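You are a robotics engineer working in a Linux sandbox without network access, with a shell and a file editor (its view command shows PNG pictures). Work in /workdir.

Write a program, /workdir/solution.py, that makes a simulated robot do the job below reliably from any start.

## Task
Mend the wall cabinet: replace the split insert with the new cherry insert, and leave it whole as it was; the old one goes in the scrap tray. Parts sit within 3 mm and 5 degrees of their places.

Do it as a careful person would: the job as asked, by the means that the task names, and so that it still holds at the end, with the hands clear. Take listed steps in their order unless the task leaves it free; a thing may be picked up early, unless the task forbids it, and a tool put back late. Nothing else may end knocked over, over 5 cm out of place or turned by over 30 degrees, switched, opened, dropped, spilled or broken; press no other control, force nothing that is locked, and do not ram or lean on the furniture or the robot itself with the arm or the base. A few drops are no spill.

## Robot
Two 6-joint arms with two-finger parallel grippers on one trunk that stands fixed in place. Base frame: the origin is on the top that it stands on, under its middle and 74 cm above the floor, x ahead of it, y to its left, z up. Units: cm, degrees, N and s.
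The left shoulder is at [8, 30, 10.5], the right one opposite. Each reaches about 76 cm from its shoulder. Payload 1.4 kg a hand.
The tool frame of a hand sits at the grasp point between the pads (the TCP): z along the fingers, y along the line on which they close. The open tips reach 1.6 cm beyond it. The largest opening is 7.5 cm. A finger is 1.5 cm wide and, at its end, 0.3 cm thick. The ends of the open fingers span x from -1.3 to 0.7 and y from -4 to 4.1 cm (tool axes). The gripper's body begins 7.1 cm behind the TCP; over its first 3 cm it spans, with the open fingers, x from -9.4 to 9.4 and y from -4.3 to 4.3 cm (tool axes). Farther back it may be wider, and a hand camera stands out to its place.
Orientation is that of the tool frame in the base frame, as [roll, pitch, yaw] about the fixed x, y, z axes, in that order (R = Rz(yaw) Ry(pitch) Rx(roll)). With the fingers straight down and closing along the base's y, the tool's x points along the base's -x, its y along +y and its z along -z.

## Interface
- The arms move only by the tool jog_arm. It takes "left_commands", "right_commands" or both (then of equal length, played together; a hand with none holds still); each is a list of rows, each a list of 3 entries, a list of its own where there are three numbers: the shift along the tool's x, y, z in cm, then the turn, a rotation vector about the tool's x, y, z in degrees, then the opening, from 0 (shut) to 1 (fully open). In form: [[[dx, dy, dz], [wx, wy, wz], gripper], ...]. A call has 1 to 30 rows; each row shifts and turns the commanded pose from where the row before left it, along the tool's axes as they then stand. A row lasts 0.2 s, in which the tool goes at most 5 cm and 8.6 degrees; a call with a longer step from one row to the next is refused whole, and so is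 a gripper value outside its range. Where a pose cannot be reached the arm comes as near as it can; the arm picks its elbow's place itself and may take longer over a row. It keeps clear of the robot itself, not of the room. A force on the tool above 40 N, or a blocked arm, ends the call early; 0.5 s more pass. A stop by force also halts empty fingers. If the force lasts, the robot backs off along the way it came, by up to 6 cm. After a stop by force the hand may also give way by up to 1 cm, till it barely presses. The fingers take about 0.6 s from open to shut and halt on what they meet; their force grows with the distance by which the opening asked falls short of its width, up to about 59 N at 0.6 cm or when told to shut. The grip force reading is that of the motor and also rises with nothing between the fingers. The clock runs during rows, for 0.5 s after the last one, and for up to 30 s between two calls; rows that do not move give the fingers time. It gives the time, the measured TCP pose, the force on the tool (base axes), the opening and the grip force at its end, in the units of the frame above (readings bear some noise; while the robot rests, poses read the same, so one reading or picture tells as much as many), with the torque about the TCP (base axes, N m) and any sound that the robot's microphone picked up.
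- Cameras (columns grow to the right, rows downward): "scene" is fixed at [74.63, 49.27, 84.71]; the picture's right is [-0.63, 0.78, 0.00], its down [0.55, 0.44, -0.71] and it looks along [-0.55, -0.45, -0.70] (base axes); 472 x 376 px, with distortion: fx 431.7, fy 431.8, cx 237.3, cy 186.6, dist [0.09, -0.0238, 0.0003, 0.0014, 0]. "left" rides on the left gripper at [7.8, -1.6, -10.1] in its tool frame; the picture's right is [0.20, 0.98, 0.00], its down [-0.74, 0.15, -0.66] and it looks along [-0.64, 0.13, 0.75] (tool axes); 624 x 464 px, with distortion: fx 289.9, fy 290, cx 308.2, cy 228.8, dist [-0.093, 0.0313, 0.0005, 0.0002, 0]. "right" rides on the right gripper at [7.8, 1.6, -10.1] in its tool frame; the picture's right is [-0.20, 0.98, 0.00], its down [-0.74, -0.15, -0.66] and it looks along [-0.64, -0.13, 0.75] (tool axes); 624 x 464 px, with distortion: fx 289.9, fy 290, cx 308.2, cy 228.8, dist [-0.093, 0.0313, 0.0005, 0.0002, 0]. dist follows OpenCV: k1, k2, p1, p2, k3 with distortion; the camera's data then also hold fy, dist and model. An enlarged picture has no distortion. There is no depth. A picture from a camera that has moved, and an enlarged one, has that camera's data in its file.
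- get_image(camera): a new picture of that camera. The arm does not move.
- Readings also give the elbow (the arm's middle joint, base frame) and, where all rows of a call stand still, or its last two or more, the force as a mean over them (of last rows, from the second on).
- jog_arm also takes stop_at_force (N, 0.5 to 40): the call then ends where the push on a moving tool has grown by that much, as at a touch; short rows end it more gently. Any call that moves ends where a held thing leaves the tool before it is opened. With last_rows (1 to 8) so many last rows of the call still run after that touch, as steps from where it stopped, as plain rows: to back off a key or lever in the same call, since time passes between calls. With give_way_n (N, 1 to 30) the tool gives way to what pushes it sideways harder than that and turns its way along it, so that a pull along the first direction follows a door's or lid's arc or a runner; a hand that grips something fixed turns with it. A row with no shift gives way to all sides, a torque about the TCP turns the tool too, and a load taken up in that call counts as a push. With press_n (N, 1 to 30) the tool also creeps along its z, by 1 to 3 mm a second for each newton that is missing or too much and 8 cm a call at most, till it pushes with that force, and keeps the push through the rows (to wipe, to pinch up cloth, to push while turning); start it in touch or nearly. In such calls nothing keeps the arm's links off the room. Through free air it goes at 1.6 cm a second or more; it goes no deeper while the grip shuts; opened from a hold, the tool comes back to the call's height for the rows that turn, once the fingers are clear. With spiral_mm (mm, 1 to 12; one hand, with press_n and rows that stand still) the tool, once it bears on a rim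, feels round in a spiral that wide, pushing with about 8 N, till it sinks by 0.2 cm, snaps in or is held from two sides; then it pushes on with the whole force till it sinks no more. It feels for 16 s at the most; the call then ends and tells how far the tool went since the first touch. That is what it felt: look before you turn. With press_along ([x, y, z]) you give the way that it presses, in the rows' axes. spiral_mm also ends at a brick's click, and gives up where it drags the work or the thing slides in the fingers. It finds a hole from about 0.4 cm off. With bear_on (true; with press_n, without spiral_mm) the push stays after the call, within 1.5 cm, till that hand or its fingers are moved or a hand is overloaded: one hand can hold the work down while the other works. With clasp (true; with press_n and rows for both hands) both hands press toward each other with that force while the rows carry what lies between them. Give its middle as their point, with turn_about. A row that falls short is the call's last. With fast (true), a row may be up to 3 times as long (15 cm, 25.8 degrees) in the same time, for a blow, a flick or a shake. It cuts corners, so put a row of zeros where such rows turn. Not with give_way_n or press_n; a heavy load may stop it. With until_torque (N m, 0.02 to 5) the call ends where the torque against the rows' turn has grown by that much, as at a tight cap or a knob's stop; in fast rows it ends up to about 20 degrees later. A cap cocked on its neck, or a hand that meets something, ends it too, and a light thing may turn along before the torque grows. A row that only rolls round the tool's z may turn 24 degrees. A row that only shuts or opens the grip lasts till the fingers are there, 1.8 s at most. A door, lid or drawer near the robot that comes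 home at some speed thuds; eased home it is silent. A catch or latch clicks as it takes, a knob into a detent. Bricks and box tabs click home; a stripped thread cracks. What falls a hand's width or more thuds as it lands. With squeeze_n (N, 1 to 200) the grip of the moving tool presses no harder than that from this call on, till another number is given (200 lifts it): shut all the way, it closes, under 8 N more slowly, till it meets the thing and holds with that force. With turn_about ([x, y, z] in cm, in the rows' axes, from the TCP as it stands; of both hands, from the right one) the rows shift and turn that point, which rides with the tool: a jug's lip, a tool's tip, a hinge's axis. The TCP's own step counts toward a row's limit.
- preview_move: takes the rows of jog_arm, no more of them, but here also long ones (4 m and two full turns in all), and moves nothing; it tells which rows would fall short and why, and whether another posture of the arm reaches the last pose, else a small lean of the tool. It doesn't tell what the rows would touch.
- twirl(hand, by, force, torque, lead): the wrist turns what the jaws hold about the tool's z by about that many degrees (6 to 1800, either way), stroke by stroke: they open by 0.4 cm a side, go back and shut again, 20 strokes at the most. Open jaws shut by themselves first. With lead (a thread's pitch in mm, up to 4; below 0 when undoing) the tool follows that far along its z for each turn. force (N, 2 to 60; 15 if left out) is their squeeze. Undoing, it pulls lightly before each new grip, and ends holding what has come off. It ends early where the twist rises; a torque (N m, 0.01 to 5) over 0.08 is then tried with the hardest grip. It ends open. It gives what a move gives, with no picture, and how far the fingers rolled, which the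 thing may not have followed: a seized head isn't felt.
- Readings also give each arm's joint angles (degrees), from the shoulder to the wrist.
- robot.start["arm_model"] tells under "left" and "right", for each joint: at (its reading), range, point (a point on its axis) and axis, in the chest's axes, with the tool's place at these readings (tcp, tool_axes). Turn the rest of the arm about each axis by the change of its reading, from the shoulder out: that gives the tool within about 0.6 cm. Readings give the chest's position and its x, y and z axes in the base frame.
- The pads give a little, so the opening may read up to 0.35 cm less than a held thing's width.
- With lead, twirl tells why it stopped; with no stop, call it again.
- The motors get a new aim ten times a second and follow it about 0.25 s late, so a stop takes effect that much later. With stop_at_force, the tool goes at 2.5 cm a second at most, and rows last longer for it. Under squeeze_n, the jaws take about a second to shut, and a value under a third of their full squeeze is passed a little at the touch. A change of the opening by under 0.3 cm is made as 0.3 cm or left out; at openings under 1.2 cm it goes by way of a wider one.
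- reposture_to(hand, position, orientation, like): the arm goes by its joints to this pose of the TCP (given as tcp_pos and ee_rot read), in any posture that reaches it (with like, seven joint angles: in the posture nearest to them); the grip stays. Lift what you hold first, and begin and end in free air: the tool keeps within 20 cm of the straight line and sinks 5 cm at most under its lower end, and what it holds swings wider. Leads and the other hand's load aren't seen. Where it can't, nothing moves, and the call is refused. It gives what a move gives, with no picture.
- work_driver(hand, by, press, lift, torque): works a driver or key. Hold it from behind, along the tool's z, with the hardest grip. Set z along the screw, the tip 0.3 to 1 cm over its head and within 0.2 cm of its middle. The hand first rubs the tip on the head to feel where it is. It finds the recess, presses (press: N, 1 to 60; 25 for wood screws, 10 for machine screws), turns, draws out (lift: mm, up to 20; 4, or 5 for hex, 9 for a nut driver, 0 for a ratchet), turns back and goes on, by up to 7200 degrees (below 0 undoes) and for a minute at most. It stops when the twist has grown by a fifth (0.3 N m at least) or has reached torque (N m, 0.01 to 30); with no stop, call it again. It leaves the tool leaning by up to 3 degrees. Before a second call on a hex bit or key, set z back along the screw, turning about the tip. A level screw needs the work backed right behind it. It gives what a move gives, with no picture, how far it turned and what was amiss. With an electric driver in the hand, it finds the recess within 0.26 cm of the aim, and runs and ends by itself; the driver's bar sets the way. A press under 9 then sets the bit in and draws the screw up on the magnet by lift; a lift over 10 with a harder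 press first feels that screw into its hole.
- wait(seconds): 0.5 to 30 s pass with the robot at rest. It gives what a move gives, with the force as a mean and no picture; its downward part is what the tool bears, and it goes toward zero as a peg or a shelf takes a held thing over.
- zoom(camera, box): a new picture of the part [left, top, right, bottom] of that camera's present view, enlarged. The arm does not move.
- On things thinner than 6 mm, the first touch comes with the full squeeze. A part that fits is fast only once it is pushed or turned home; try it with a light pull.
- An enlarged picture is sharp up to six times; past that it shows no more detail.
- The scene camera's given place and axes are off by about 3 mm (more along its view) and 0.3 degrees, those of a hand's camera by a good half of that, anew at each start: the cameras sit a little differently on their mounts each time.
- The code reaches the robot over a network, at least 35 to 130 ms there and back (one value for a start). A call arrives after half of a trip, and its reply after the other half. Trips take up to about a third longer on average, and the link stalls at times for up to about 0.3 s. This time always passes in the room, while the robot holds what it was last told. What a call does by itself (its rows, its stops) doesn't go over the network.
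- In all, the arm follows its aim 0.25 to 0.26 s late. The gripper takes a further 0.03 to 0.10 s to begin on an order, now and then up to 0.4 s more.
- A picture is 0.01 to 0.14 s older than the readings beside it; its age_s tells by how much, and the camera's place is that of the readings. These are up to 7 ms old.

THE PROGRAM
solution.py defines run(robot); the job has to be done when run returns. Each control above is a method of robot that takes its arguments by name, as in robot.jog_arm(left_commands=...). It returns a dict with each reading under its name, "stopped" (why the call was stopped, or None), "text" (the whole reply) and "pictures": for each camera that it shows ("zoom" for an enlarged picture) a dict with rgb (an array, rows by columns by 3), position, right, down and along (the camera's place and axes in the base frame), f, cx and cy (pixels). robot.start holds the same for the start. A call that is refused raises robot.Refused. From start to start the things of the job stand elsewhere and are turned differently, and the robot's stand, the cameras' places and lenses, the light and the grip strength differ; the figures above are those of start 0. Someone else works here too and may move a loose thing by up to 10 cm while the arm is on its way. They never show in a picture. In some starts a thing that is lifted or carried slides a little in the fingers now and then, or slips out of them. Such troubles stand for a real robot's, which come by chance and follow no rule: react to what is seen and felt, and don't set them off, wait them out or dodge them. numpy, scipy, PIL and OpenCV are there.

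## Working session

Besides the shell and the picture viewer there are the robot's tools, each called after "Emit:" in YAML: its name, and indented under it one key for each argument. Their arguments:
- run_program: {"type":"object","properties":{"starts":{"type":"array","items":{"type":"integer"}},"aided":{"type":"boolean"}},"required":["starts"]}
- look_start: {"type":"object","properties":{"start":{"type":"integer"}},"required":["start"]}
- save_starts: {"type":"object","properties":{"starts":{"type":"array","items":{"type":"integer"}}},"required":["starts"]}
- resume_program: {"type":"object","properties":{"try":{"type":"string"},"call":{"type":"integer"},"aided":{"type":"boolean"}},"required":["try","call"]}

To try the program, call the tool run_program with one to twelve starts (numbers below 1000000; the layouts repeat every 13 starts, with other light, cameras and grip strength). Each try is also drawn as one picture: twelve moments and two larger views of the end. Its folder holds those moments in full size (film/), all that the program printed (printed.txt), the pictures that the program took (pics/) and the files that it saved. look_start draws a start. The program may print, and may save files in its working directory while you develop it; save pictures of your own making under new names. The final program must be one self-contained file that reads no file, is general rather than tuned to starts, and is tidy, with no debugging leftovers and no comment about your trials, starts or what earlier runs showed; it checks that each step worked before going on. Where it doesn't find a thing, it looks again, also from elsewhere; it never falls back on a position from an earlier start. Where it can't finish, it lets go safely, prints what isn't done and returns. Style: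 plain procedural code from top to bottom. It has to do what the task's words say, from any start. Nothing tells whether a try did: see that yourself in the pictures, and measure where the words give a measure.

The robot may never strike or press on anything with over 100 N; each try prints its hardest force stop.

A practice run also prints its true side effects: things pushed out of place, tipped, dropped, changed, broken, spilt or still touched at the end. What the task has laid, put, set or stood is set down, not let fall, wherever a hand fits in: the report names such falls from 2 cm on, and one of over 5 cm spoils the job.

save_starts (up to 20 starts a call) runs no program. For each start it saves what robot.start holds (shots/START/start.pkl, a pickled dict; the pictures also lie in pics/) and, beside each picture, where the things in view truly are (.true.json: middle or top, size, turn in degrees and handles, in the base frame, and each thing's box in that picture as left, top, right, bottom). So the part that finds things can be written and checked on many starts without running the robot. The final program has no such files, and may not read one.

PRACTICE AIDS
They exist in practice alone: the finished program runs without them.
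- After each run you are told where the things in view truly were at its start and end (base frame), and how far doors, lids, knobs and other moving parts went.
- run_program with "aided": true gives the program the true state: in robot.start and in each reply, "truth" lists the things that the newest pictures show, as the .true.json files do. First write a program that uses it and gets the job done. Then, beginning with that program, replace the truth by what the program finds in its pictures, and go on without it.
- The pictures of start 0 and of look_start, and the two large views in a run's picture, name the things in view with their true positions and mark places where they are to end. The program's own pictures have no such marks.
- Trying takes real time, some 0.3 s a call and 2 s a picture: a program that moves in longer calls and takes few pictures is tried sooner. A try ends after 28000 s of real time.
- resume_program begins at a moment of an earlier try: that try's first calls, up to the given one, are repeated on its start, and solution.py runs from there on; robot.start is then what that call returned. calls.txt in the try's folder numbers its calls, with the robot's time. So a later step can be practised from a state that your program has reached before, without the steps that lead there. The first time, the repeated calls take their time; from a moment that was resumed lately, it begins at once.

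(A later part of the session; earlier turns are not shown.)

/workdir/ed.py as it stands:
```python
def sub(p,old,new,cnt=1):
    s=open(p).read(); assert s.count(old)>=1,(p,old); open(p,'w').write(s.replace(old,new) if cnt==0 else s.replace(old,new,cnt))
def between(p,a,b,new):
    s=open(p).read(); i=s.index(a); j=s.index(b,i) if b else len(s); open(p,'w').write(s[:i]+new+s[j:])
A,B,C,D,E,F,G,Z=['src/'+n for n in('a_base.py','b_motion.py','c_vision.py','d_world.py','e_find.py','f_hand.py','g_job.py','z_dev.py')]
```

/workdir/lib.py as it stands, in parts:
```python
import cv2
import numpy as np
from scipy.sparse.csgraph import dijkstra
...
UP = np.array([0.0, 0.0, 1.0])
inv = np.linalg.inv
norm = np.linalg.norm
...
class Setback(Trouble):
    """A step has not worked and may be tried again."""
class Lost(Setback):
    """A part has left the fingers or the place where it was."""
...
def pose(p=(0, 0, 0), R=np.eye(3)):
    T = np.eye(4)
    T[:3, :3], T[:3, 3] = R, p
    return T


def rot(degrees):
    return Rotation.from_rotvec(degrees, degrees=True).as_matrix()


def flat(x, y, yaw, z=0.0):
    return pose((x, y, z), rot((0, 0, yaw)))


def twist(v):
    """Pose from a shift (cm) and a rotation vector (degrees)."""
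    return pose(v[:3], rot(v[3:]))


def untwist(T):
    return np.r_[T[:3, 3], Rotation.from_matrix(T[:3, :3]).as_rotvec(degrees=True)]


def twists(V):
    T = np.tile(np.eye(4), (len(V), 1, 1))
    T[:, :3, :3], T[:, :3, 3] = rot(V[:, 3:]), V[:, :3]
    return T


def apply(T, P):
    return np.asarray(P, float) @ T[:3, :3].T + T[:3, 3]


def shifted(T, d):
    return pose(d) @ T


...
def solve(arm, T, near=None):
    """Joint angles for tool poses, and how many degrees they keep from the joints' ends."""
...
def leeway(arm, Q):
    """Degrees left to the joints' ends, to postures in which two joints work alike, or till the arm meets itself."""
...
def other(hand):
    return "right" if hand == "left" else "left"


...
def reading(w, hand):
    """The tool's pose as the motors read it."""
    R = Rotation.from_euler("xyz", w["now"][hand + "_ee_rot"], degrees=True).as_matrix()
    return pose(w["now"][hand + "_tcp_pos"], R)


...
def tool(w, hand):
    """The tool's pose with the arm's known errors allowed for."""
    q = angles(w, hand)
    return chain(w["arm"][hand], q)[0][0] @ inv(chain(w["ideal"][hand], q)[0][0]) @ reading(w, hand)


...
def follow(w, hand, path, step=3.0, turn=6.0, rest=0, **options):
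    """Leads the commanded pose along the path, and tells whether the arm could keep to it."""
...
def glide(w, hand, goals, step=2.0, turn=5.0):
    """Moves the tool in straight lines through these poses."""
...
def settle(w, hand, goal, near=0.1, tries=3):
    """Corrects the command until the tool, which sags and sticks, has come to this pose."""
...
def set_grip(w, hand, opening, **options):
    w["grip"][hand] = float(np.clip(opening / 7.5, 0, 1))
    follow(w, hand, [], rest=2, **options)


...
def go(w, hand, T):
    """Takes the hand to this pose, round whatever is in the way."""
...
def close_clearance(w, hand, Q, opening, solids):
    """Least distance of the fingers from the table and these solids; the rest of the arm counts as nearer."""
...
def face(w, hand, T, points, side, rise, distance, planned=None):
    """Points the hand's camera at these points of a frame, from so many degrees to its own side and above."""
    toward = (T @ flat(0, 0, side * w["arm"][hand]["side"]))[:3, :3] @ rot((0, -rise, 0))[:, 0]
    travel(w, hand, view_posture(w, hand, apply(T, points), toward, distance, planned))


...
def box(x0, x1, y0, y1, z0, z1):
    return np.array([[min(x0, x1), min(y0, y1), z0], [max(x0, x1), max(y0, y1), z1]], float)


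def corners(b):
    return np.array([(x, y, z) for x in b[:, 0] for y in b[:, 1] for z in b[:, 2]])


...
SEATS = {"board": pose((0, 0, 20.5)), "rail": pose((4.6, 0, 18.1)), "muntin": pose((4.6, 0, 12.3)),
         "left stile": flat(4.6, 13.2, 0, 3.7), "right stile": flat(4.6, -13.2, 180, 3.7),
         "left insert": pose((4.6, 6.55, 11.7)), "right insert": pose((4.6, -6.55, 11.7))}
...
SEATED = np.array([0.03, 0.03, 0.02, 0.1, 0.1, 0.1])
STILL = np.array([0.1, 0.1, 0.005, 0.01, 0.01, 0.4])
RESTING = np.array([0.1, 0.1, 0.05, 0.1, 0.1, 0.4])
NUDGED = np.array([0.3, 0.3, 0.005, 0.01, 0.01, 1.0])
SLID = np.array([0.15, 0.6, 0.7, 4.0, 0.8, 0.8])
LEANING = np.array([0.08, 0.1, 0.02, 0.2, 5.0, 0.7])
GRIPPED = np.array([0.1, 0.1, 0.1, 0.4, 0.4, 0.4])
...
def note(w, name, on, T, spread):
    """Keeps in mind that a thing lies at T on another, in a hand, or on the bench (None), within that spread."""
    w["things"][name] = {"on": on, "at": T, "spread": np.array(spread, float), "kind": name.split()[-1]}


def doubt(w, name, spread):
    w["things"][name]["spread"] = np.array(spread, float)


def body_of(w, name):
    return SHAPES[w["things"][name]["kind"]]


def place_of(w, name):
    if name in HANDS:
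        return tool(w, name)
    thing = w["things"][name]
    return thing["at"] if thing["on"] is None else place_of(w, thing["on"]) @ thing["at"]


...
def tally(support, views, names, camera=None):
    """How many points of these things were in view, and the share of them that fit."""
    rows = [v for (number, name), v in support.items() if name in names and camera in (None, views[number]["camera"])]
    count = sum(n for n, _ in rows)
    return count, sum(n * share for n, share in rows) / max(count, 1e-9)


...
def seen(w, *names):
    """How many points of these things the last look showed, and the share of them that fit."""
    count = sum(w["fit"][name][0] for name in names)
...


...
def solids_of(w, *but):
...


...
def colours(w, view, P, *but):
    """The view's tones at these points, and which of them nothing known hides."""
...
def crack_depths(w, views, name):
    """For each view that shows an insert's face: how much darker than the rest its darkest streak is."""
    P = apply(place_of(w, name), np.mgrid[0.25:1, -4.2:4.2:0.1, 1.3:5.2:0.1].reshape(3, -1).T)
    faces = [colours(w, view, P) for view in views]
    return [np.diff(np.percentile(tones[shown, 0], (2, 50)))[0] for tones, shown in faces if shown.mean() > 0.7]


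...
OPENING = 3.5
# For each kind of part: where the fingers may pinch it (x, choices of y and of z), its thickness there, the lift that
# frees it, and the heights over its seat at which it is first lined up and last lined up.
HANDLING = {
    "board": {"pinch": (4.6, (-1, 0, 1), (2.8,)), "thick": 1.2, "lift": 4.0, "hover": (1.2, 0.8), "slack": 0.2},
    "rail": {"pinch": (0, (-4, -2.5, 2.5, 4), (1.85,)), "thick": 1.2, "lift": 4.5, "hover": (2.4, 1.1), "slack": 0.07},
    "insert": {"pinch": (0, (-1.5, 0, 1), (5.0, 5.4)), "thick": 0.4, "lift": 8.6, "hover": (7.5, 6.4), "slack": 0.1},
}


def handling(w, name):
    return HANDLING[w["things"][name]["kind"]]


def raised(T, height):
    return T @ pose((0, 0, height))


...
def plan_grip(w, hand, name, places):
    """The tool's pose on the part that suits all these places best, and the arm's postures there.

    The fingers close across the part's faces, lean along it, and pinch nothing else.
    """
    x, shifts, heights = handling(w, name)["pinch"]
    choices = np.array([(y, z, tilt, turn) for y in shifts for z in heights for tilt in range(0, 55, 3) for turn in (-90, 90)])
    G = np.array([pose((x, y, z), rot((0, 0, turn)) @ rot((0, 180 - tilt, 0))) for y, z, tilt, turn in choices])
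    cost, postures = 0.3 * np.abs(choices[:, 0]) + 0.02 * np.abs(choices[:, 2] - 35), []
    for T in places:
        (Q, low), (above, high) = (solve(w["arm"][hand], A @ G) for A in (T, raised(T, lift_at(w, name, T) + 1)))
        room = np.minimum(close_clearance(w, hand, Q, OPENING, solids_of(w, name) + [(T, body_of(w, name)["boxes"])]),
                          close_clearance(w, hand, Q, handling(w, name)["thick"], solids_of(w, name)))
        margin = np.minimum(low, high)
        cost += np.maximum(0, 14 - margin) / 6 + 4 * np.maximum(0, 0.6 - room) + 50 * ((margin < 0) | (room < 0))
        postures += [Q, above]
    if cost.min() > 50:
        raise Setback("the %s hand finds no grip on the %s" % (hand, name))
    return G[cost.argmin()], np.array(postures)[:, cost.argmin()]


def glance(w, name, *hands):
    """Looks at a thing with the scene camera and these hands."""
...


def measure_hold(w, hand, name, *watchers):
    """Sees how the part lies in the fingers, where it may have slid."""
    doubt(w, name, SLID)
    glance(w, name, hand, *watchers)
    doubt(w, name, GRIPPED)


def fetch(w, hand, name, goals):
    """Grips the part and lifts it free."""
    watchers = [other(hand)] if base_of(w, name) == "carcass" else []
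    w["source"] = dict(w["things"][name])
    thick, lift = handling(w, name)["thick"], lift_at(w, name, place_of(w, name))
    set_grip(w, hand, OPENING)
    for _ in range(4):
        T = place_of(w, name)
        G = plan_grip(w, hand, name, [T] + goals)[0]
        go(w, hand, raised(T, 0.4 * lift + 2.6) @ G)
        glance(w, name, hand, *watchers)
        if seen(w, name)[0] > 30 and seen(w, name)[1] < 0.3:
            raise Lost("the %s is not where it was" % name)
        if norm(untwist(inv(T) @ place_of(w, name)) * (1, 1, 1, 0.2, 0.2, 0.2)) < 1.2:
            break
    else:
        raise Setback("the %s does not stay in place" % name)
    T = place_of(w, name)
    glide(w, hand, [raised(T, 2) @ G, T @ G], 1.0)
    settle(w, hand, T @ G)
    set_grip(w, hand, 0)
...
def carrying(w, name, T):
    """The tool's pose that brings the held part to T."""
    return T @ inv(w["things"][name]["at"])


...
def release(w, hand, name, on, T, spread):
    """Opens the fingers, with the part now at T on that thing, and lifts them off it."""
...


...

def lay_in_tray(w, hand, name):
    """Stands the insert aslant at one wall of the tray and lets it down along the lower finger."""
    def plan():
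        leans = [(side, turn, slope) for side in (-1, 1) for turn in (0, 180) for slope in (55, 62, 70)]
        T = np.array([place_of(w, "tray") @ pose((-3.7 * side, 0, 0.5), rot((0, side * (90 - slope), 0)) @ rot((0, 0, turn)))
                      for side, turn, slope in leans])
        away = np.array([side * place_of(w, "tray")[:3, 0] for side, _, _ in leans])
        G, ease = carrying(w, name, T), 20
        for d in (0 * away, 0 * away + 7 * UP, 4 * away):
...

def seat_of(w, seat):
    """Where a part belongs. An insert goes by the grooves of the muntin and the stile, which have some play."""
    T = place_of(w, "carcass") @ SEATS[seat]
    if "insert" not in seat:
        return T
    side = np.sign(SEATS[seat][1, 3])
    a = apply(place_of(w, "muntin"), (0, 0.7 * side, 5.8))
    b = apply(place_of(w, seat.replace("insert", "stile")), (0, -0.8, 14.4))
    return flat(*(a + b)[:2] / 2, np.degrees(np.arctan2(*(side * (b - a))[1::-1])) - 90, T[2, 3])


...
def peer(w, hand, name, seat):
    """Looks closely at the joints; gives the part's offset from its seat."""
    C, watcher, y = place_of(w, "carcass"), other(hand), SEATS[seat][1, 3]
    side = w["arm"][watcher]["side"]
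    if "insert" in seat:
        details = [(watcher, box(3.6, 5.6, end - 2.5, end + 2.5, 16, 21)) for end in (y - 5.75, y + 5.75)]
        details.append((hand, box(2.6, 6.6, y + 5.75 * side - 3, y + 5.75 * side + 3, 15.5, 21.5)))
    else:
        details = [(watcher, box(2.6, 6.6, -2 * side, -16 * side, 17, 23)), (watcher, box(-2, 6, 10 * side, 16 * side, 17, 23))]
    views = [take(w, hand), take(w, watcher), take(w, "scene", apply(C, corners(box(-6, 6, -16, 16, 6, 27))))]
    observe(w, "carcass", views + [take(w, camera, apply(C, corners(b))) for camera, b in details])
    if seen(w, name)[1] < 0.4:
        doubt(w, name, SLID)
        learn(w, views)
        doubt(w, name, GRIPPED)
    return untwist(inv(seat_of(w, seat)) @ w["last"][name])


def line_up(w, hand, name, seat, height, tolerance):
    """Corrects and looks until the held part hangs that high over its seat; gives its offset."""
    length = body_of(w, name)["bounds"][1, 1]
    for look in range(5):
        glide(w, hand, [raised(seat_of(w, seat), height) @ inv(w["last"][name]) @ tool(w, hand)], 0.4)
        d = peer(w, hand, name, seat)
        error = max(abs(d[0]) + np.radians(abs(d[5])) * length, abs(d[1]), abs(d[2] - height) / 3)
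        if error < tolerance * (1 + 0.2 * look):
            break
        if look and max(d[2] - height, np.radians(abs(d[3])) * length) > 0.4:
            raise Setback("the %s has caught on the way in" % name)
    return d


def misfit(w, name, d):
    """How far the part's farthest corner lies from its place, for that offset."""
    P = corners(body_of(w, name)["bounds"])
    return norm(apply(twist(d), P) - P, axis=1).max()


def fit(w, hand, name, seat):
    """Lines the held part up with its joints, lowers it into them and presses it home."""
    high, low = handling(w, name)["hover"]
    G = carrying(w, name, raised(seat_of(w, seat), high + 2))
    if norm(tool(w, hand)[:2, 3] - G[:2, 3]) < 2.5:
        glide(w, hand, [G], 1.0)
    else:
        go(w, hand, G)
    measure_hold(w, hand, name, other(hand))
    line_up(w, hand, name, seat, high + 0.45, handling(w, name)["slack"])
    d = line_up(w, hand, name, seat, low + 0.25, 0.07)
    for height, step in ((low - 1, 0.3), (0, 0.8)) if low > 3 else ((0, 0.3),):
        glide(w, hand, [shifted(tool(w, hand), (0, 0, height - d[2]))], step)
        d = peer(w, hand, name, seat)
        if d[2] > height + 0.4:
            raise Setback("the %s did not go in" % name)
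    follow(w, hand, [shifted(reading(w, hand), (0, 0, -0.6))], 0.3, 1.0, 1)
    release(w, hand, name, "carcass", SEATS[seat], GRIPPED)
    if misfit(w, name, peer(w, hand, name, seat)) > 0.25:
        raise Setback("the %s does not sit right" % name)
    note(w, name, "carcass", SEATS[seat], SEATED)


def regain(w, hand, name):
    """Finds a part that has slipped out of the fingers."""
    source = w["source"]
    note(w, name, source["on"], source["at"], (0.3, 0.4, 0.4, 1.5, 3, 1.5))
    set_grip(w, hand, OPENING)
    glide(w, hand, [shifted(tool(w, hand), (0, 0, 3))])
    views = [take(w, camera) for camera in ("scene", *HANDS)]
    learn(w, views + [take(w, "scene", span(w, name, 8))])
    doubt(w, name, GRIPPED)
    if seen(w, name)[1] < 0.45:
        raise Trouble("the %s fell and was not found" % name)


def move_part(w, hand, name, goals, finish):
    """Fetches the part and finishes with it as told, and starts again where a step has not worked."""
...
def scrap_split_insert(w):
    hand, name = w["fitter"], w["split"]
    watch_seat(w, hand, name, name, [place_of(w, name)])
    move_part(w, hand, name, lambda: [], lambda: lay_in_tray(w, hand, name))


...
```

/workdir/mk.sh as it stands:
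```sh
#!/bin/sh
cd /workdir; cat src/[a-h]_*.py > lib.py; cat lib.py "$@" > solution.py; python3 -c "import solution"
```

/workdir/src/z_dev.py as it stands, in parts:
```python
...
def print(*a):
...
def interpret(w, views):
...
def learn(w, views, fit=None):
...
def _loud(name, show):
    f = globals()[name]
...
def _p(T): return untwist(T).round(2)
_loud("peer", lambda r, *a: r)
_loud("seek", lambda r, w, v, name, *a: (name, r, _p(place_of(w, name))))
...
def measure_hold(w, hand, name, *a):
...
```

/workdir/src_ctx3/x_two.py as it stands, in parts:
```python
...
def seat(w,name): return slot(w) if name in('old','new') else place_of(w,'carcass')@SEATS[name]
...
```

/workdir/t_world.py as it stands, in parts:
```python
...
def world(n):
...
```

View /workdir/v/m.png

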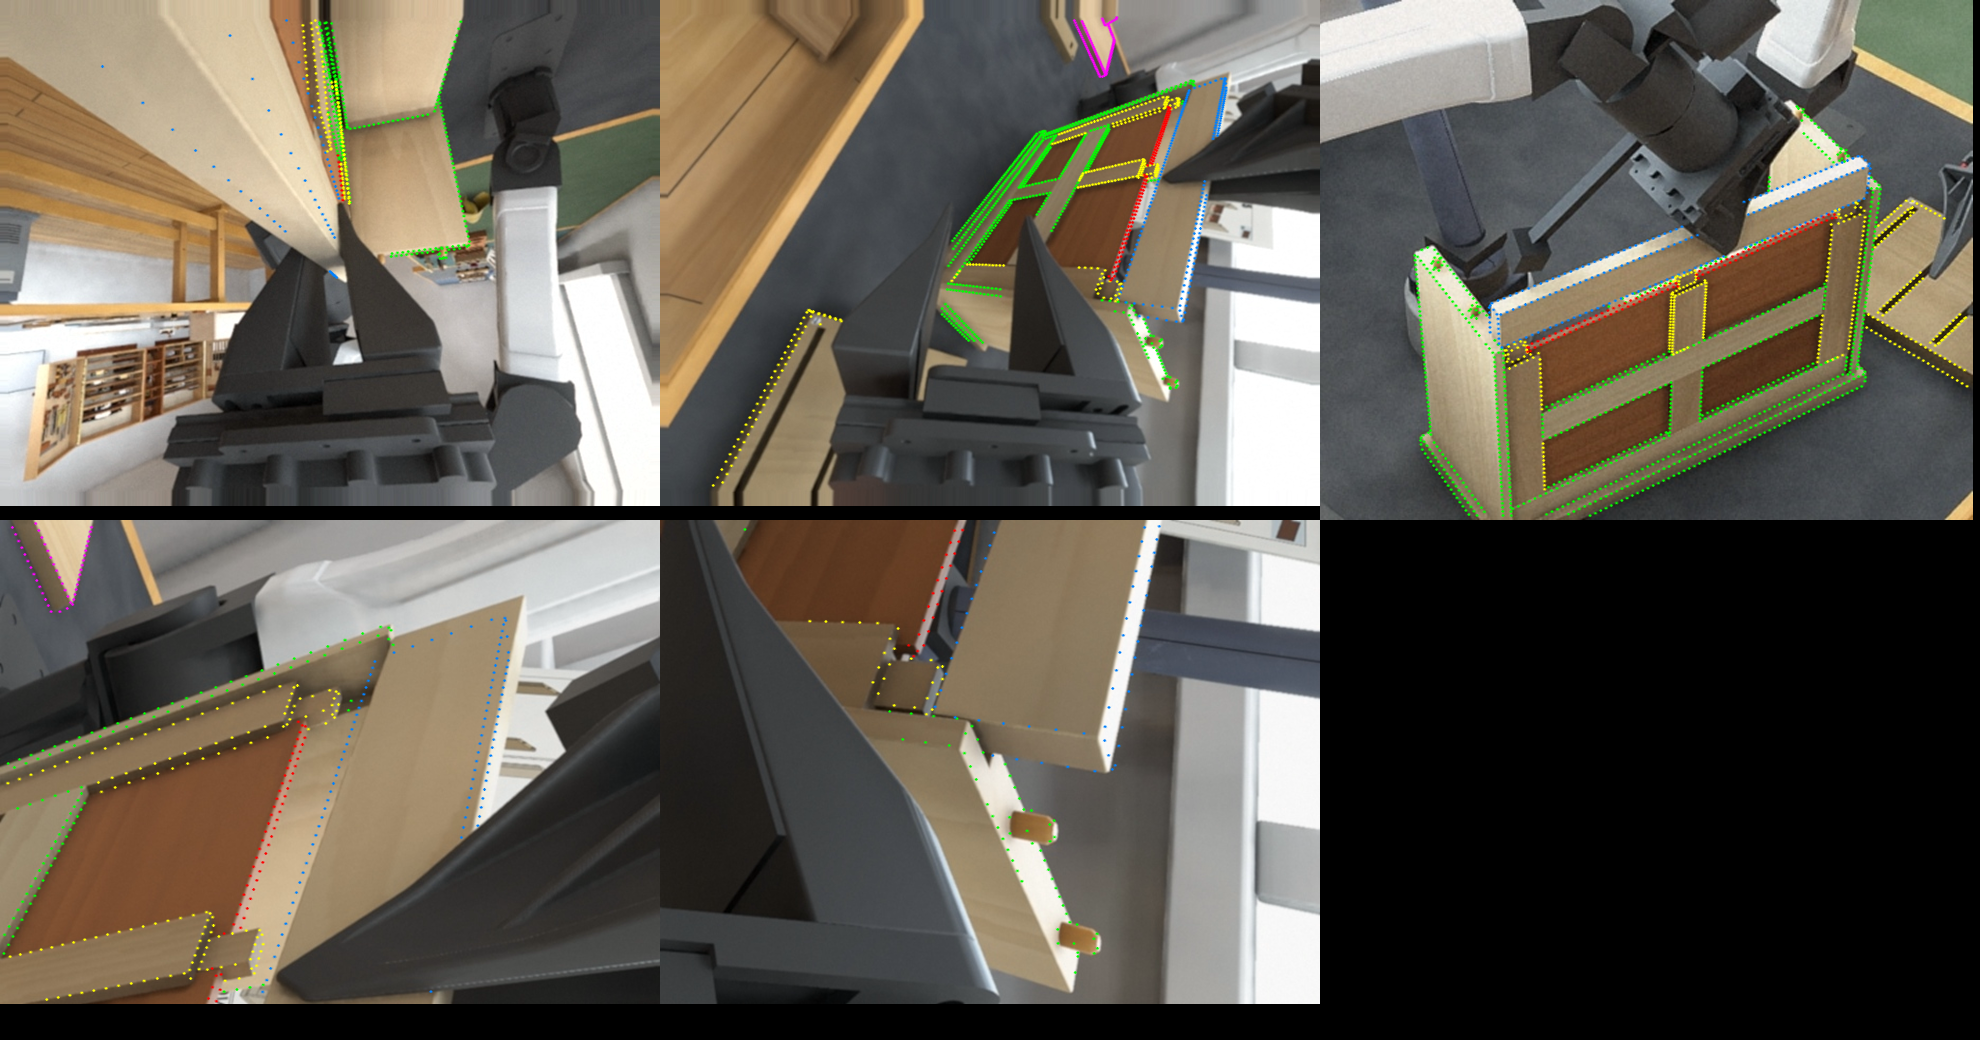

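```bash
cd /workdir && python3 - <<'E'
from ed import *
sub(A,'import cv2\n','from itertools import product\n\nimport cv2\n')
sub(D,'LEANING =','SWUNG = np.array([0.15, 1.8, 1.5, 12.0, 0.8, 0.8])\nLEANING =')
sub(E,'''    P = apply(place_of(w, name), np.mgrid[0.25:1, -4.2:4.2:0.1, 1.3:5.2:0.1].reshape(3, -1).T)
    faces = [colours(w, view, P) for view in views]
''','''    P = np.mgrid[0.25:1, -4.2:4.2:0.1, 1.3:5.2:0.1].reshape(3, -1).T
    faces = [colours(w, view, apply(place_of(w, name), P * (side, 1, 1))) for view in views for side in (-1, 1)]
''')
open(E,'a').write('''

def make_out(w, name):
    """Where the last look fits this part badly, seeks it farther round in that look; tells whether it fits then."""
    for spread in (SLID, SWUNG):
        count, share = seen(w, name)
        if count > 30 and share < 0.62:
            doubt(w, name, spread)
            fit = interpret(w, w["views"])
            if tally(fit[2], w["views"], [name])[1] > share + 0.05:
                learn(w, w["views"], fit)
    doubt(w, name, GRIPPED)
    return seen(w, name)[0] < 30 or seen(w, name)[1] > 0.42
''')
between(F,'# For each kind of part','def handling(','''# For each kind of part: where the fingers may pinch it (x, choices of y and of z), its thickness there, the lift that
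# frees it, the stations at which it is lined up over its seat (y, z, roll, tolerance), the heights to which it is then
# lowered straight, and the height from which its joints take it by themselves.
HANDLING = {
    "board": {"pinch": (4.6, (-1, 0, 1), (2.8,)), "thick": 1.2, "lift": 4.0, "home": 0.4,
              "stations": ((0, 1.65, 0, 0.2), (0, 1.05, 0, 0.07)), "heights": (0,)},
    "rail": {"pinch": (0, (-4, -2.5, 2.5, 4), (1.85,)), "thick": 1.2, "lift": 4.5, "home": 0.4,
             "stations": ((0.3, 3.4, 2.2, 0.2), (0.3, 2.5, 2.2, 0.3), (-0.08, 2.45, 2.2, 0.08), (0, 1.35, 0, 0.07)),
             "heights": (0,)},
    "insert": {"pinch": (0, (-1.5, 0, 1), (5.0, 5.4)), "thick": 0.4, "lift": 8.6, "home": 0.9,
               "stations": ((0, 7.95, 0, 0.1), (0, 6.65, 0, 0.07)), "heights": (5.4, 0)},
}


''')
sub(F,'''        cost += np.maximum(0, 14 - margin) / 6 + 4 * np.maximum(0, 0.6 - room) + 50 * ((margin < 0) | (room < 0))
        postures += [Q, above]
    if cost.min() > 50:
''','''        cost += np.clip(14 - margin, 0, 30) / 6 + 4 * np.maximum(0, 0.6 - room)
        cost += (10 if postures else 100) * ((margin < 0) | (room < 0))
        postures += [Q, above]
    if cost.min() > 100:
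''')
sub(F,'''    glance(w, name, hand, *watchers)
    doubt(w, name, GRIPPED)


def fetch''','''    glance(w, name, hand, *watchers)
    if not make_out(w, name):
        raise Setback("the %s is not made out in the fingers" % name)


def fetch''')
sub(F,'''        if seen(w, name)[0] > 30 and seen(w, name)[1] < 0.3:
''','''        if not make_out(w, name):
''')
between(F,'def lay_in_tray(','def seat_of(','''def tray_stand(w, hand, name, G):
    """The best pose in which to stand an insert, gripped at G, aslant at a wall of the tray, and its pose once it lies."""
    ways = [way for way in product((-1, 1), (0, 180), (55, 62, 70), (-1, -0.4, 0, 0.4, 1), (-8, 0, 8), (-8, 0, 8))
            if abs(way[3] + way[0] * way[4] / 8) < 1.5]
    feet = np.array([place_of(w, "tray") @ flat((abs(yaw) / 10 - 3.7) * side, y, yaw, 0.5) for side, _, _, y, yaw, _ in ways])
    stands = feet @ [pose((0, 0, abs(roll) / 10), rot((0, side * (90 - slope), 0)) @ rot((roll, 0, 0)) @ rot((0, 0, turn)))
                     for side, turn, slope, _, _, roll in ways]
    side, turn, slope, y, yaw, roll = np.transpose(ways)
    away, ease = side[:, None] * feet[:, :3, 0], np.full(len(ways), 10)
    for d in (0 * away, 0 * away + 4.5 * UP, 4 * away):
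        Q, margin = solve(w["arm"][hand], twists(np.c_[d, 0 * d]) @ stands @ G)
        ease = np.min([ease, margin, 15 * close_clearance(w, hand, Q, 4, solids_of(w, name, "tray"))], axis=0)
    k = np.argmax(ease - 0.1 * slope - np.abs(y) - 0.25 * np.abs(yaw) - 0.35 * np.abs(roll))
    return stands[k], feet[k] @ pose(0.1 * UP, rot((0, 90 * side[k], 0)) @ rot((0, 0, turn[k])))


def lay_in_tray(w, hand, name):
    """Stands the insert aslant at one wall of the tray and lets it down along the lower finger."""
    for _ in range(3):
        before = place_of(w, "tray")
        stand, _ = tray_stand(w, hand, name, inv(w["things"][name]["at"]))
        go(w, hand, shifted(carrying(w, name, stand), 4.5 * UP))
        measure_hold(w, hand, name)
        doubt(w, "tray", NUDGED)
        glance(w, "tray", hand)
        doubt(w, "tray", STILL)
        if norm(before[:3, 3] - place_of(w, "tray")[:3, 3]) < 1.5:
            break
    stand, lying = tray_stand(w, hand, name, inv(w["things"][name]["at"]))
    G, away = carrying(w, name, stand), lying[:3, 2]
    if norm(untwist(inv(tool(w, hand)) @ G)[3:]) > 20:
        go(w, hand, shifted(G, 4.5 * UP))
    glide(w, hand, [shifted(G, 3 * UP)], 1.0)
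    settle(w, hand, shifted(G, 3 * UP), 0.15)
    glide(w, hand, [G], 0.5)
    if norm(tool(w, hand)[:3, 3] - G[:3, 3]) > 0.6:
        raise Setback("the %s has not come down into the tray" % name)
    tip = apply(tool(w, hand), (-0.5, 0, 1.7)) - 2 * np.sign(stand[2, 0]) * stand[:3, 0] - lying[:3, 3]
    note(w, name, "tray", inv(place_of(w, "tray")) @ lying, (0.1, 0.7, 0.5, 4, 2, 0.5))
    w["source"] = dict(w["things"][name])
    set_grip(w, hand, 4)
    G = shifted(tool(w, hand), (7.3 - tip @ away) * away + (1.3 - tip[2]) * UP)
    glide(w, hand, [G], 0.5)
    glide(w, hand, [shifted(G, 3.5 * UP + 0.5 * away)], 1.5)
    if not lies_in_tray(w, hand, name):
        raise Lost("the %s is not seen in the tray" % name)


def lies_in_tray(w, hand, name):
    """Looks into the tray for the insert and its split."""
    for side, rise in ((0, 65), (70, 60)):
        face(w, hand, flat(*place_of(w, "tray")[:2, 3], 0), corners(box(-9, 9, -9, 9, 0, 2)), side, rise, 28)
        glance(w, name, hand)
        low = np.abs(apply(w["things"][name]["at"], (0, 0, 3.45))) < (2.5, 3, 2.2)
        if low.all() and seen(w, name)[1] > 0.4 and max(crack_depths(w, w["views"], name), default=0) > 0.3:
            doubt(w, name, RESTING)
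            return True
    return False


''')
sub(F,'''    if seen(w, name)[1] < 0.4:
        doubt(w, name, SLID)
        learn(w, views)
        doubt(w, name, GRIPPED)
''','''    if not make_out(w, name):
        raise (Setback if w["things"][name]["on"] == hand else Lost)("the %s is not made out at its seat" % name)
''')
between(F,'def line_up(','def misfit(','''def line_up(w, hand, name, seat, y, z, roll, tolerance):
    """Corrects and looks until the held part hangs at this station over its seat; gives its offset from the seat."""
    length, station = body_of(w, name)["bounds"][1, 1], np.array([0, y, z, roll, 0, 0])
    for look in range(5):
        glide(w, hand, [seat_of(w, seat) @ twist(station) @ inv(w["last"][name]) @ tool(w, hand)], 0.4)
        d = peer(w, hand, name, seat) - station
        across, upward = abs(d[0]) + np.radians(abs(d[5])) * length, abs(d[2]) + np.radians(abs(d[3])) * length
        if max(across, abs(d[1]), upward / 3) < tolerance * (1 + 0.2 * look) and upward < 0.45:
            break
        if d[2] > 0.2 and upward > (0.55 if look else 0.9):
            raise Setback("the %s has caught on the way in" % name)
    return d + station


''')
between(F,'def fit(','def regain(','''def fit(w, hand, name, seat):
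    """Lines the held part up with its joints, lowers it into them and presses it home."""
    way = handling(w, name)
    G = carrying(w, name, raised(seat_of(w, seat), way["lift"] + 0.9))
    if norm(tool(w, hand)[:2, 3] - G[:2, 3]) < 2.5:
        glide(w, hand, [shifted(tool(w, hand), (G[2, 3] - tool(w, hand)[2, 3]) * UP), G], 1.0)
    else:
        go(w, hand, G)
    measure_hold(w, hand, name, other(hand))
    for station in way["stations"]:
        d = line_up(w, hand, name, seat, *station)
    for height in way["heights"]:
        glide(w, hand, [shifted(tool(w, hand), (height - d[2]) * UP)], 0.8 if d[2] - height > 2 else 0.3)
        d = peer(w, hand, name, seat)
        if d[2] > height + (0.4 if height else way["home"]):
            raise Setback("the %s did not go in" % name)
    follow(w, hand, [shifted(reading(w, hand), -0.6 * UP)], 0.3, 1.0, 1)
    release(w, hand, name, "carcass", SEATS[seat], GRIPPED)
    w["source"] = dict(w["things"][name])
    if misfit(w, name, peer(w, hand, name, seat)) > 0.25:
        raise Setback("the %s does not sit right" % name)
    note(w, name, "carcass", SEATS[seat], SEATED)


''')
sub(G,'''    move_part(w, hand, name, lambda: [], lambda''','''    stand, _ = tray_stand(w, hand, name, plan_grip(w, hand, name, [place_of(w, name)])[0])
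    move_part(w, hand, name, lambda: [stand], lambda''')
sub(Z,'_loud("peer"','_loud("tray_stand", lambda r, w, *a: _p(inv(place_of(w, "tray")) @ r[0]))\n_loud("peer"')
E
./mk.sh src/z_dev.py; cat > t_tray.py <<'E'
from t_world import *
for n in range(13):
    w=world(n);hand='left';name='left insert'
    for k in('board','rail'): del w['things'][k]
    T0=S.place_of(w,name);G0=S.plan_grip(w,hand,name,[T0])[0]
    st,_=S.tray_stand(w,hand,name,G0);G,Q=S.plan_grip(w,hand,name,[T0,st]);st,ly=S.tray_stand(w,hand,name,G)
    m=S.solve(w['arm'][hand],np.array([S.shifted(st@G,d) for d in(0*S.UP,4.5*S.UP,4*ly[:3,2],4.5*ly[:3,2]+3*S.UP)]))[1]
    print(n,round(np.degrees(np.arccos(-G[2,2]))),G[:3,3],S.leeway(w['arm'][hand],Q).round(),S.untwist(S.inv(S.place_of(w,'tray'))@st),m.round(),ly[:3,2],S.plan_grip(w,hand,'new insert',[S.place_of(w,'new insert'),T0])[1].shape and S.leeway(w['arm'][hand],S.plan_grip(w,hand,'new insert',[S.place_of(w,'new insert'),T0])[1]).round())
E
python3 t_tray.py | sed 's/  */ /g'
```

```text
0 36 [0. 0. 5.4] [36. 14. 8. 13.] [ -2.9 -0.4 1.3 10.18 34.36 -10.18] [ 8. 10. 19. 11.] [0.14 0.99 0. ] [27. 21. 36. 14.]
1 45 [0. 0. 5.] [38. 17. 17. 12.] [-2.9 -0. 0.5 2.44 34.94 -7.75] [17. 11. 19. 12.] [0.14 0.99 0. ] [11. 11. 36. 14.]
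2 36 [0. 0. 5.] [35. 13. 7. 14.] [ -2.9 -0.4 1.3 10.18 34.36 -10.18] [ 7. 9. 20. 12.] [0.14 0.99 0. ] [27. 21. 38. 15.]
3 45 [0. 0. 5.] [38. 18. 17. 12.] [-2.9 -0. 0.5 2.44 34.94 -7.75] [17. 11. 19. 12.] [0.14 0.99 0. ] [12. 11. 37. 15.]
4 42 [0. 0. 5.] [38. 16. 15. 20.] [-3.7 -0. 0.5 0. 35. 0. ] [15. 14. 20. 20.] [0. 1. 0.] [17. 14. 35. 13.]
5 36 [0. 0. 5.] [30. 14. 18. 24.] [-3.7 -0. 0.5 0. 35. 0. ] [18. 18. 24. 23.] [0. 1. 0.] [19. 15. 30. 14.]
6 33 [0. 0. 5.4] [37. 14. 10. 11.] [ -2.9 -0.4 1.3 10.18 34.36 -10.18] [10. 11. 18. 10.] [0.14 0.99 0. ] [27. 21. 41. 19.]
7 48 [0. 0. 5.4] [26. 4. 14. 15.] [-3.7 -0. 0.5 0. 35. 0. ] [14. 12. 15. 15.] [0. 1. 0.] [17. 14. 23. 1.]
8 48 [0. 0. 5.4] [24. 2. 14. 15.] [-3.7 -0. 0.5 0. 35. 0. ] [14. 12. 15. 15.] [0. 1. 0.] [14. 13. 23. -1.]
9 36 [0. 0. 5.] [33. 18. 18. 24.] [-3.7 -0. 0.5 0. 35. 0. ] [18. 18. 24. 23.] [0. 1. 0.] [19. 15. 33. 18.]
10 36 [0. 0. 5.4] [36. 14. 11. 14.] [-3.7 -0. 0.5 0. 35. 0. ] [11. 11. 21. 13.] [0. 1. 0.] [18. 14. 37. 15.]
11 48 [0. 0. 5.4] [30. 9. 14. 15.] [-3.7 -0. 0.5 0. 35. 0. ] [14. 12. 15. 15.] [0. 1. 0.] [14. 13. 28. 7.]
12 39 [0. 0. 5.4] [36. 14. 6. 14.] [ -2.9 -0.4 1.3 10.18 34.36 -10.18] [ 6. 8. 20. 13.] [0.14 0.99 0. ] [26. 22. 37. 15.]
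```

```bash
cd /workdir && ls && wc -l src/*.py && cat mk.sh && cat src/a_base.py
```

```text
dbg.py
dv.py
ed.py
fitdims.py
kin.py
lg.sh
lib.py
lk.py
meas.py
mk.sh
model0.py
mont.py
pics
runs
shots
solution.py
src
src_ctx3
src_old
st.py
start0
t_bare.py
t_find.py
t_hold.py
t_r6.py
t_r6b.py
t_self.py
t_self2.py
t_self3.py
t_tray.py
t_world.py
trk.py
v
  208 src/a_base.py
  268 src/b_motion.py
  256 src/c_vision.py
  235 src/d_world.py
  222 src/e_find.py
  369 src/f_hand.py
   79 src/g_job.py
   29 src/x_collect.py
   11 src/x_fric.py
   46 src/x_open.py
   69 src/x_two.py
   86 src/z_dev.py
 1878 total
#!/bin/sh
cd /workdir; cat src/[a-h]_*.py > lib.py; cat lib.py "$@" > solution.py; python3 -c "import solution"
from itertools import product

import cv2
import numpy as np
from scipy.sparse.csgraph import dijkstra
from scipy.spatial.distance import cdist
from scipy.spatial.transform import Rotation

HANDS = ("left", "right")
JOINTS = [0, 1, 3, 4, 5, 6]
UP = np.array([0.0, 0.0, 1.0])
inv = np.linalg.inv
norm = np.linalg.norm


class Trouble(Exception):
    """The job cannot go on."""


class Setback(Trouble):
    """A step has not worked and may be tried again."""


class Lost(Setback):
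    """A part has left the fingers or the place where it was."""


# ---------------------------------------------------------------- poses

def pose(p=(0, 0, 0), R=np.eye(3)):
    T = np.eye(4)
    T[:3, :3], T[:3, 3] = R, p
    return T


def rot(degrees):
    return Rotation.from_rotvec(degrees, degrees=True).as_matrix()


def flat(x, y, yaw, z=0.0):
    return pose((x, y, z), rot((0, 0, yaw)))


def twist(v):
    """Pose from a shift (cm) and a rotation vector (degrees)."""
    return pose(v[:3], rot(v[3:]))


def untwist(T):
    return np.r_[T[:3, 3], Rotation.from_matrix(T[:3, :3]).as_rotvec(degrees=True)]


def twists(V):
    T = np.tile(np.eye(4), (len(V), 1, 1))
    T[:, :3, :3], T[:, :3, 3] = rot(V[:, 3:]), V[:, :3]
    return T


def apply(T, P):
    return np.asarray(P, float) @ T[:3, :3].T + T[:3, 3]


def shifted(T, d):
    return pose(d) @ T


def unit(v):
    return np.asarray(v, float) / norm(v)


def heading(T):
    return np.degrees(np.arctan2(T[1, 0], T[0, 0]))


def between(A, B, t):
    d = untwist(inv(A) @ B)
    return A @ twist(d * t)


# ---------------------------------------------------------------- arm model

def arm_model(start, hand):
    m = start["arm_model"][hand]
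    chest = pose(start["chest position"], np.array(start["chest axes"]).T)
    axes = np.array(m["axis"])[JOINTS] @ chest[:3, :3].T
    tool = pose(m["tcp"], Rotation.from_matrix(np.array(m["tool_axes"]).T).as_matrix())
    return {"at": np.array(m["at"])[JOINTS], "range": np.array(m["range"])[JOINTS],
            "point": apply(chest, np.array(m["point"])[JOINTS]),
            "axis": axes / norm(axes, axis=1)[:, None], "tool": chest @ tool,
            "side": 1 if hand == "left" else -1}


def chain(arm, Q):
    """For rows of joint angles: tool poses, and each joint's point and axis."""
    Q = np.atleast_2d(Q)
    T = np.tile(np.eye(4), (len(Q), 1, 1))
    points, axes = [], []
    for i in range(6):
        p, a = arm["point"][i], arm["axis"][i]
        points.append(T[:, :3, :3] @ p + T[:, :3, 3])
        axes.append(T[:, :3, :3] @ a)
        K, turn = np.zeros((4, 4)), np.radians(Q[:, i] - arm["at"][i])[:, None, None]
        K[:3, :3] = [[0, -a[2], a[1]], [a[2], 0, -a[0]], [-a[1], a[0], 0]]
        K[:3, 3] = -K[:3, :3] @ p
        T = T @ (np.eye(4) + np.sin(turn) * K + (1 - np.cos(turn)) * (K @ K))
    return T @ arm["tool"], np.stack(points, 1), np.stack(axes, 1)


def solve(arm, T, near=None):
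    """Joint angles for tool poses, and how many degrees they keep from the joints' ends."""
    T = np.reshape(T, (-1, 4, 4))
    wrist = T[:, :3, 3] - 20 * T[:, :3, 2] - arm["point"][0]
    Q = np.tile([0.0, 10, 90, 70, 90, 0], (len(T), 1))
    Q[:, 0] = -arm["side"] * np.degrees(np.arctan2(wrist[:, 1], wrist[:, 0]))
    Q = Q if near is None else near + 0 * Q
    for _ in range(40):
        F, P, A = chain(arm, Q)
        turn = Rotation.from_matrix(T[:, :3, :3] @ F[:, :3, :3].transpose(0, 2, 1)).as_rotvec()
        e = np.c_[T[:, :3, 3] - F[:, :3, 3], 20 * turn]
        if norm(e, axis=1).max() < 2e-3:
            break
        J = np.concatenate([np.cross(A, F[:, None, :3, 3] - P), 20 * A], 2)
        d = np.degrees(np.linalg.solve(J @ J.transpose(0, 2, 1) + 0.5 * np.eye(6), J @ e[..., None])[..., 0])
        Q += d * np.minimum(1, 20 / (np.abs(d).max(1, keepdims=True) + 1e-9))
        Q = np.clip(Q, arm["range"][:, 0] - [0, 0, 0, 30, 0, 30], arm["range"][:, 1] + [0, 0, 0, 30, 0, 30])
    return Q, np.where(norm(e, axis=1) < 0.05, leeway(arm, Q), -99.0)


def hand_balls(side, opening, fingers=True):
    """Balls that cover the hand and its camera, as rows of x, y, z in the tool's frame and radius."""
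    g = opening / 2
    rows = [(-4.4, 0, -10, 3.3), (-4.4, 0, -13.5, 3.3), (-4.4, 0, -17, 3.5),
            (8.4, -1.7 * side, -10.8, 1.6), (5.5, -1.3 * side, -11.1, 1.2), (2, -0.8 * side, -11.5, 1.4)]
    for y in (-1, 1):
        if fingers:
            rows += [(-0.3, y * (g + 0.2), 0.7, 1.0), (-0.8, y * (g + 0.5), -1.6, 1.5), (-1.4, y * (g + 0.9), -4.4, 2.1)]
        rows += [(-4.8, y * (g + 0.9), -5.2, 2.0), (-8.2, y * (g + 0.9), -5.8, 1.6),
                 (-1.5, y * 2.8, -7.6, 2.3), (-7.2, y * 2.8, -7.8, 2.5)]
    return np.array(rows)


def placed(T, P):
    """The points in each of these poses."""
    return P @ T[:, :3, :3].transpose(0, 2, 1) + T[:, None, :3, 3]


def leeway(arm, Q):
    """Degrees left to the joints' ends, to postures in which two joints work alike, or till the arm meets itself."""
    T, P, A = chain(arm, Q)
    out = ((P[:, 3] - P[:, 0]) * np.cross(A[:, 1], UP)).sum(1)
    ends = np.minimum(Q - arm["range"][:, 0], arm["range"][:, 1] - Q).min(1)
    hand, upper = hand_balls(arm["side"], 7.5), (P[:, 2] - P[:, 1])[:, None]
    M = placed(T, hand[:, :3]) - P[:, None, 1]
    t = ((M * upper).sum(2) / (upper * upper).sum(2)).clip(0, 1)
    apart = (norm(M - t[..., None] * upper, axis=2) - hand[:, 3]).min(1)
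    return np.min([ends, 3 * (out - 5), 72 - np.abs(Q[:, 4] - 90), 67 - np.abs(Q[:, 2] - 89), 4 * (apart - 5.8)], axis=0)


ARM_SPREAD = np.array([1.5, 1.5, 2, 3, 3, 3.5] + [0.8, 0.8, 0.6, 0.5, 1.0, 0.3] + [0.15] * 3 + [0.25] * 3 + [0.2] * 6)


def bent(arm, x):
    """The arm with errors in its joints' zeros, its foot, its hand and its links."""
    point, tool = arm["point"].copy(), arm["tool"] @ twist(x[12:18])
    for joint, d in ((2, x[18:21]), (3, x[21:24])):
        point[joint:] += d
        tool[:3, 3] += d
    foot = pose(arm["point"][0] * (1, 1, 0))
    B = foot @ twist(x[6:12]) @ inv(foot)
    return dict(arm, at=arm["at"] - x[:6], point=apply(B, point), axis=arm["axis"] @ B[:3, :3].T, tool=B @ tool)


def untwists(T):
    return np.c_[T[:, :3, 3], Rotation.from_matrix(T[:, :3, :3]).as_rotvec(degrees=True)]


def sensitivity(arm, x, Q, M):
    """Poses of frames that ride at M on the hand, and how they twist with each of the arm's errors."""
    T = chain(bent(arm, x), Q)[0] @ M
    J = [untwists(inv(T) @ chain(bent(arm, x + 0.01 * e), Q)[0] @ M) / 0.01 for e in np.eye(len(x))]
    return T, np.stack(J, 2)


def calibrate(arm, x, sightings):
    """The arm's errors, and their covariance, from sightings (joint angles, mount, camera pose, covariance)."""
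    Q, M, seen, C = (np.array(column) for column in zip(*sightings))
    age = np.arange(len(Q))[::-1, None, None]
    root = inv(np.linalg.cholesky(C + np.diag([0.03] * 3 + [0.08] * 3) ** 2 * (1 + 2 * np.minimum(age, 12))))
    for step in range(4):
        T, J = sensitivity(arm, x, Q, M)
        r, J = (root @ untwists(inv(T) @ seen)[..., None])[..., 0], root @ J
        trust = 1 / np.sqrt(1 + (r ** 2).sum(1) / 25) if step else np.ones(len(Q))
        H = np.einsum("n,nki,nkj->ij", trust, J, J) + np.diag(ARM_SPREAD ** -2.0)
        x = x + np.linalg.solve(H, np.einsum("n,nki,nk->i", trust, J, r) - x / ARM_SPREAD ** 2)
    return x, inv(H)


def arm_balls(arm, Q, opening, fingers=True):
    """Balls that cover the arm: middles for each row of joint angles, radii, and the tool's poses."""
    T, P, A = chain(arm, Q)
    hand = hand_balls(arm["side"], opening, fingers)
    middles, outward = [placed(T, hand[:, :3])], arm["side"] * A[:, 4]
    middles.append(np.stack([P[:, 4] + 2.5 * outward, P[:, 3]], 1))
    fore = P[:, 3] - P[:, 2]
    over = np.cross(fore, A[:, 2]) / 25
    middles.append(np.stack([P[:, 2] + t * fore + 5.5 * (1 - t) * over for t in (0.15, 0.35, 0.55, 0.75)], 1))
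    middles.append(np.stack([P[:, 1] + t * (P[:, 2] - P[:, 1]) for t in (0.4, 0.6, 0.8, 1.0)], 1))
    return np.concatenate(middles, 1), np.r_[hand[:, 3], 4.2, 4.5, [4.2] * 4, 4, 4, 4, 5], T
```

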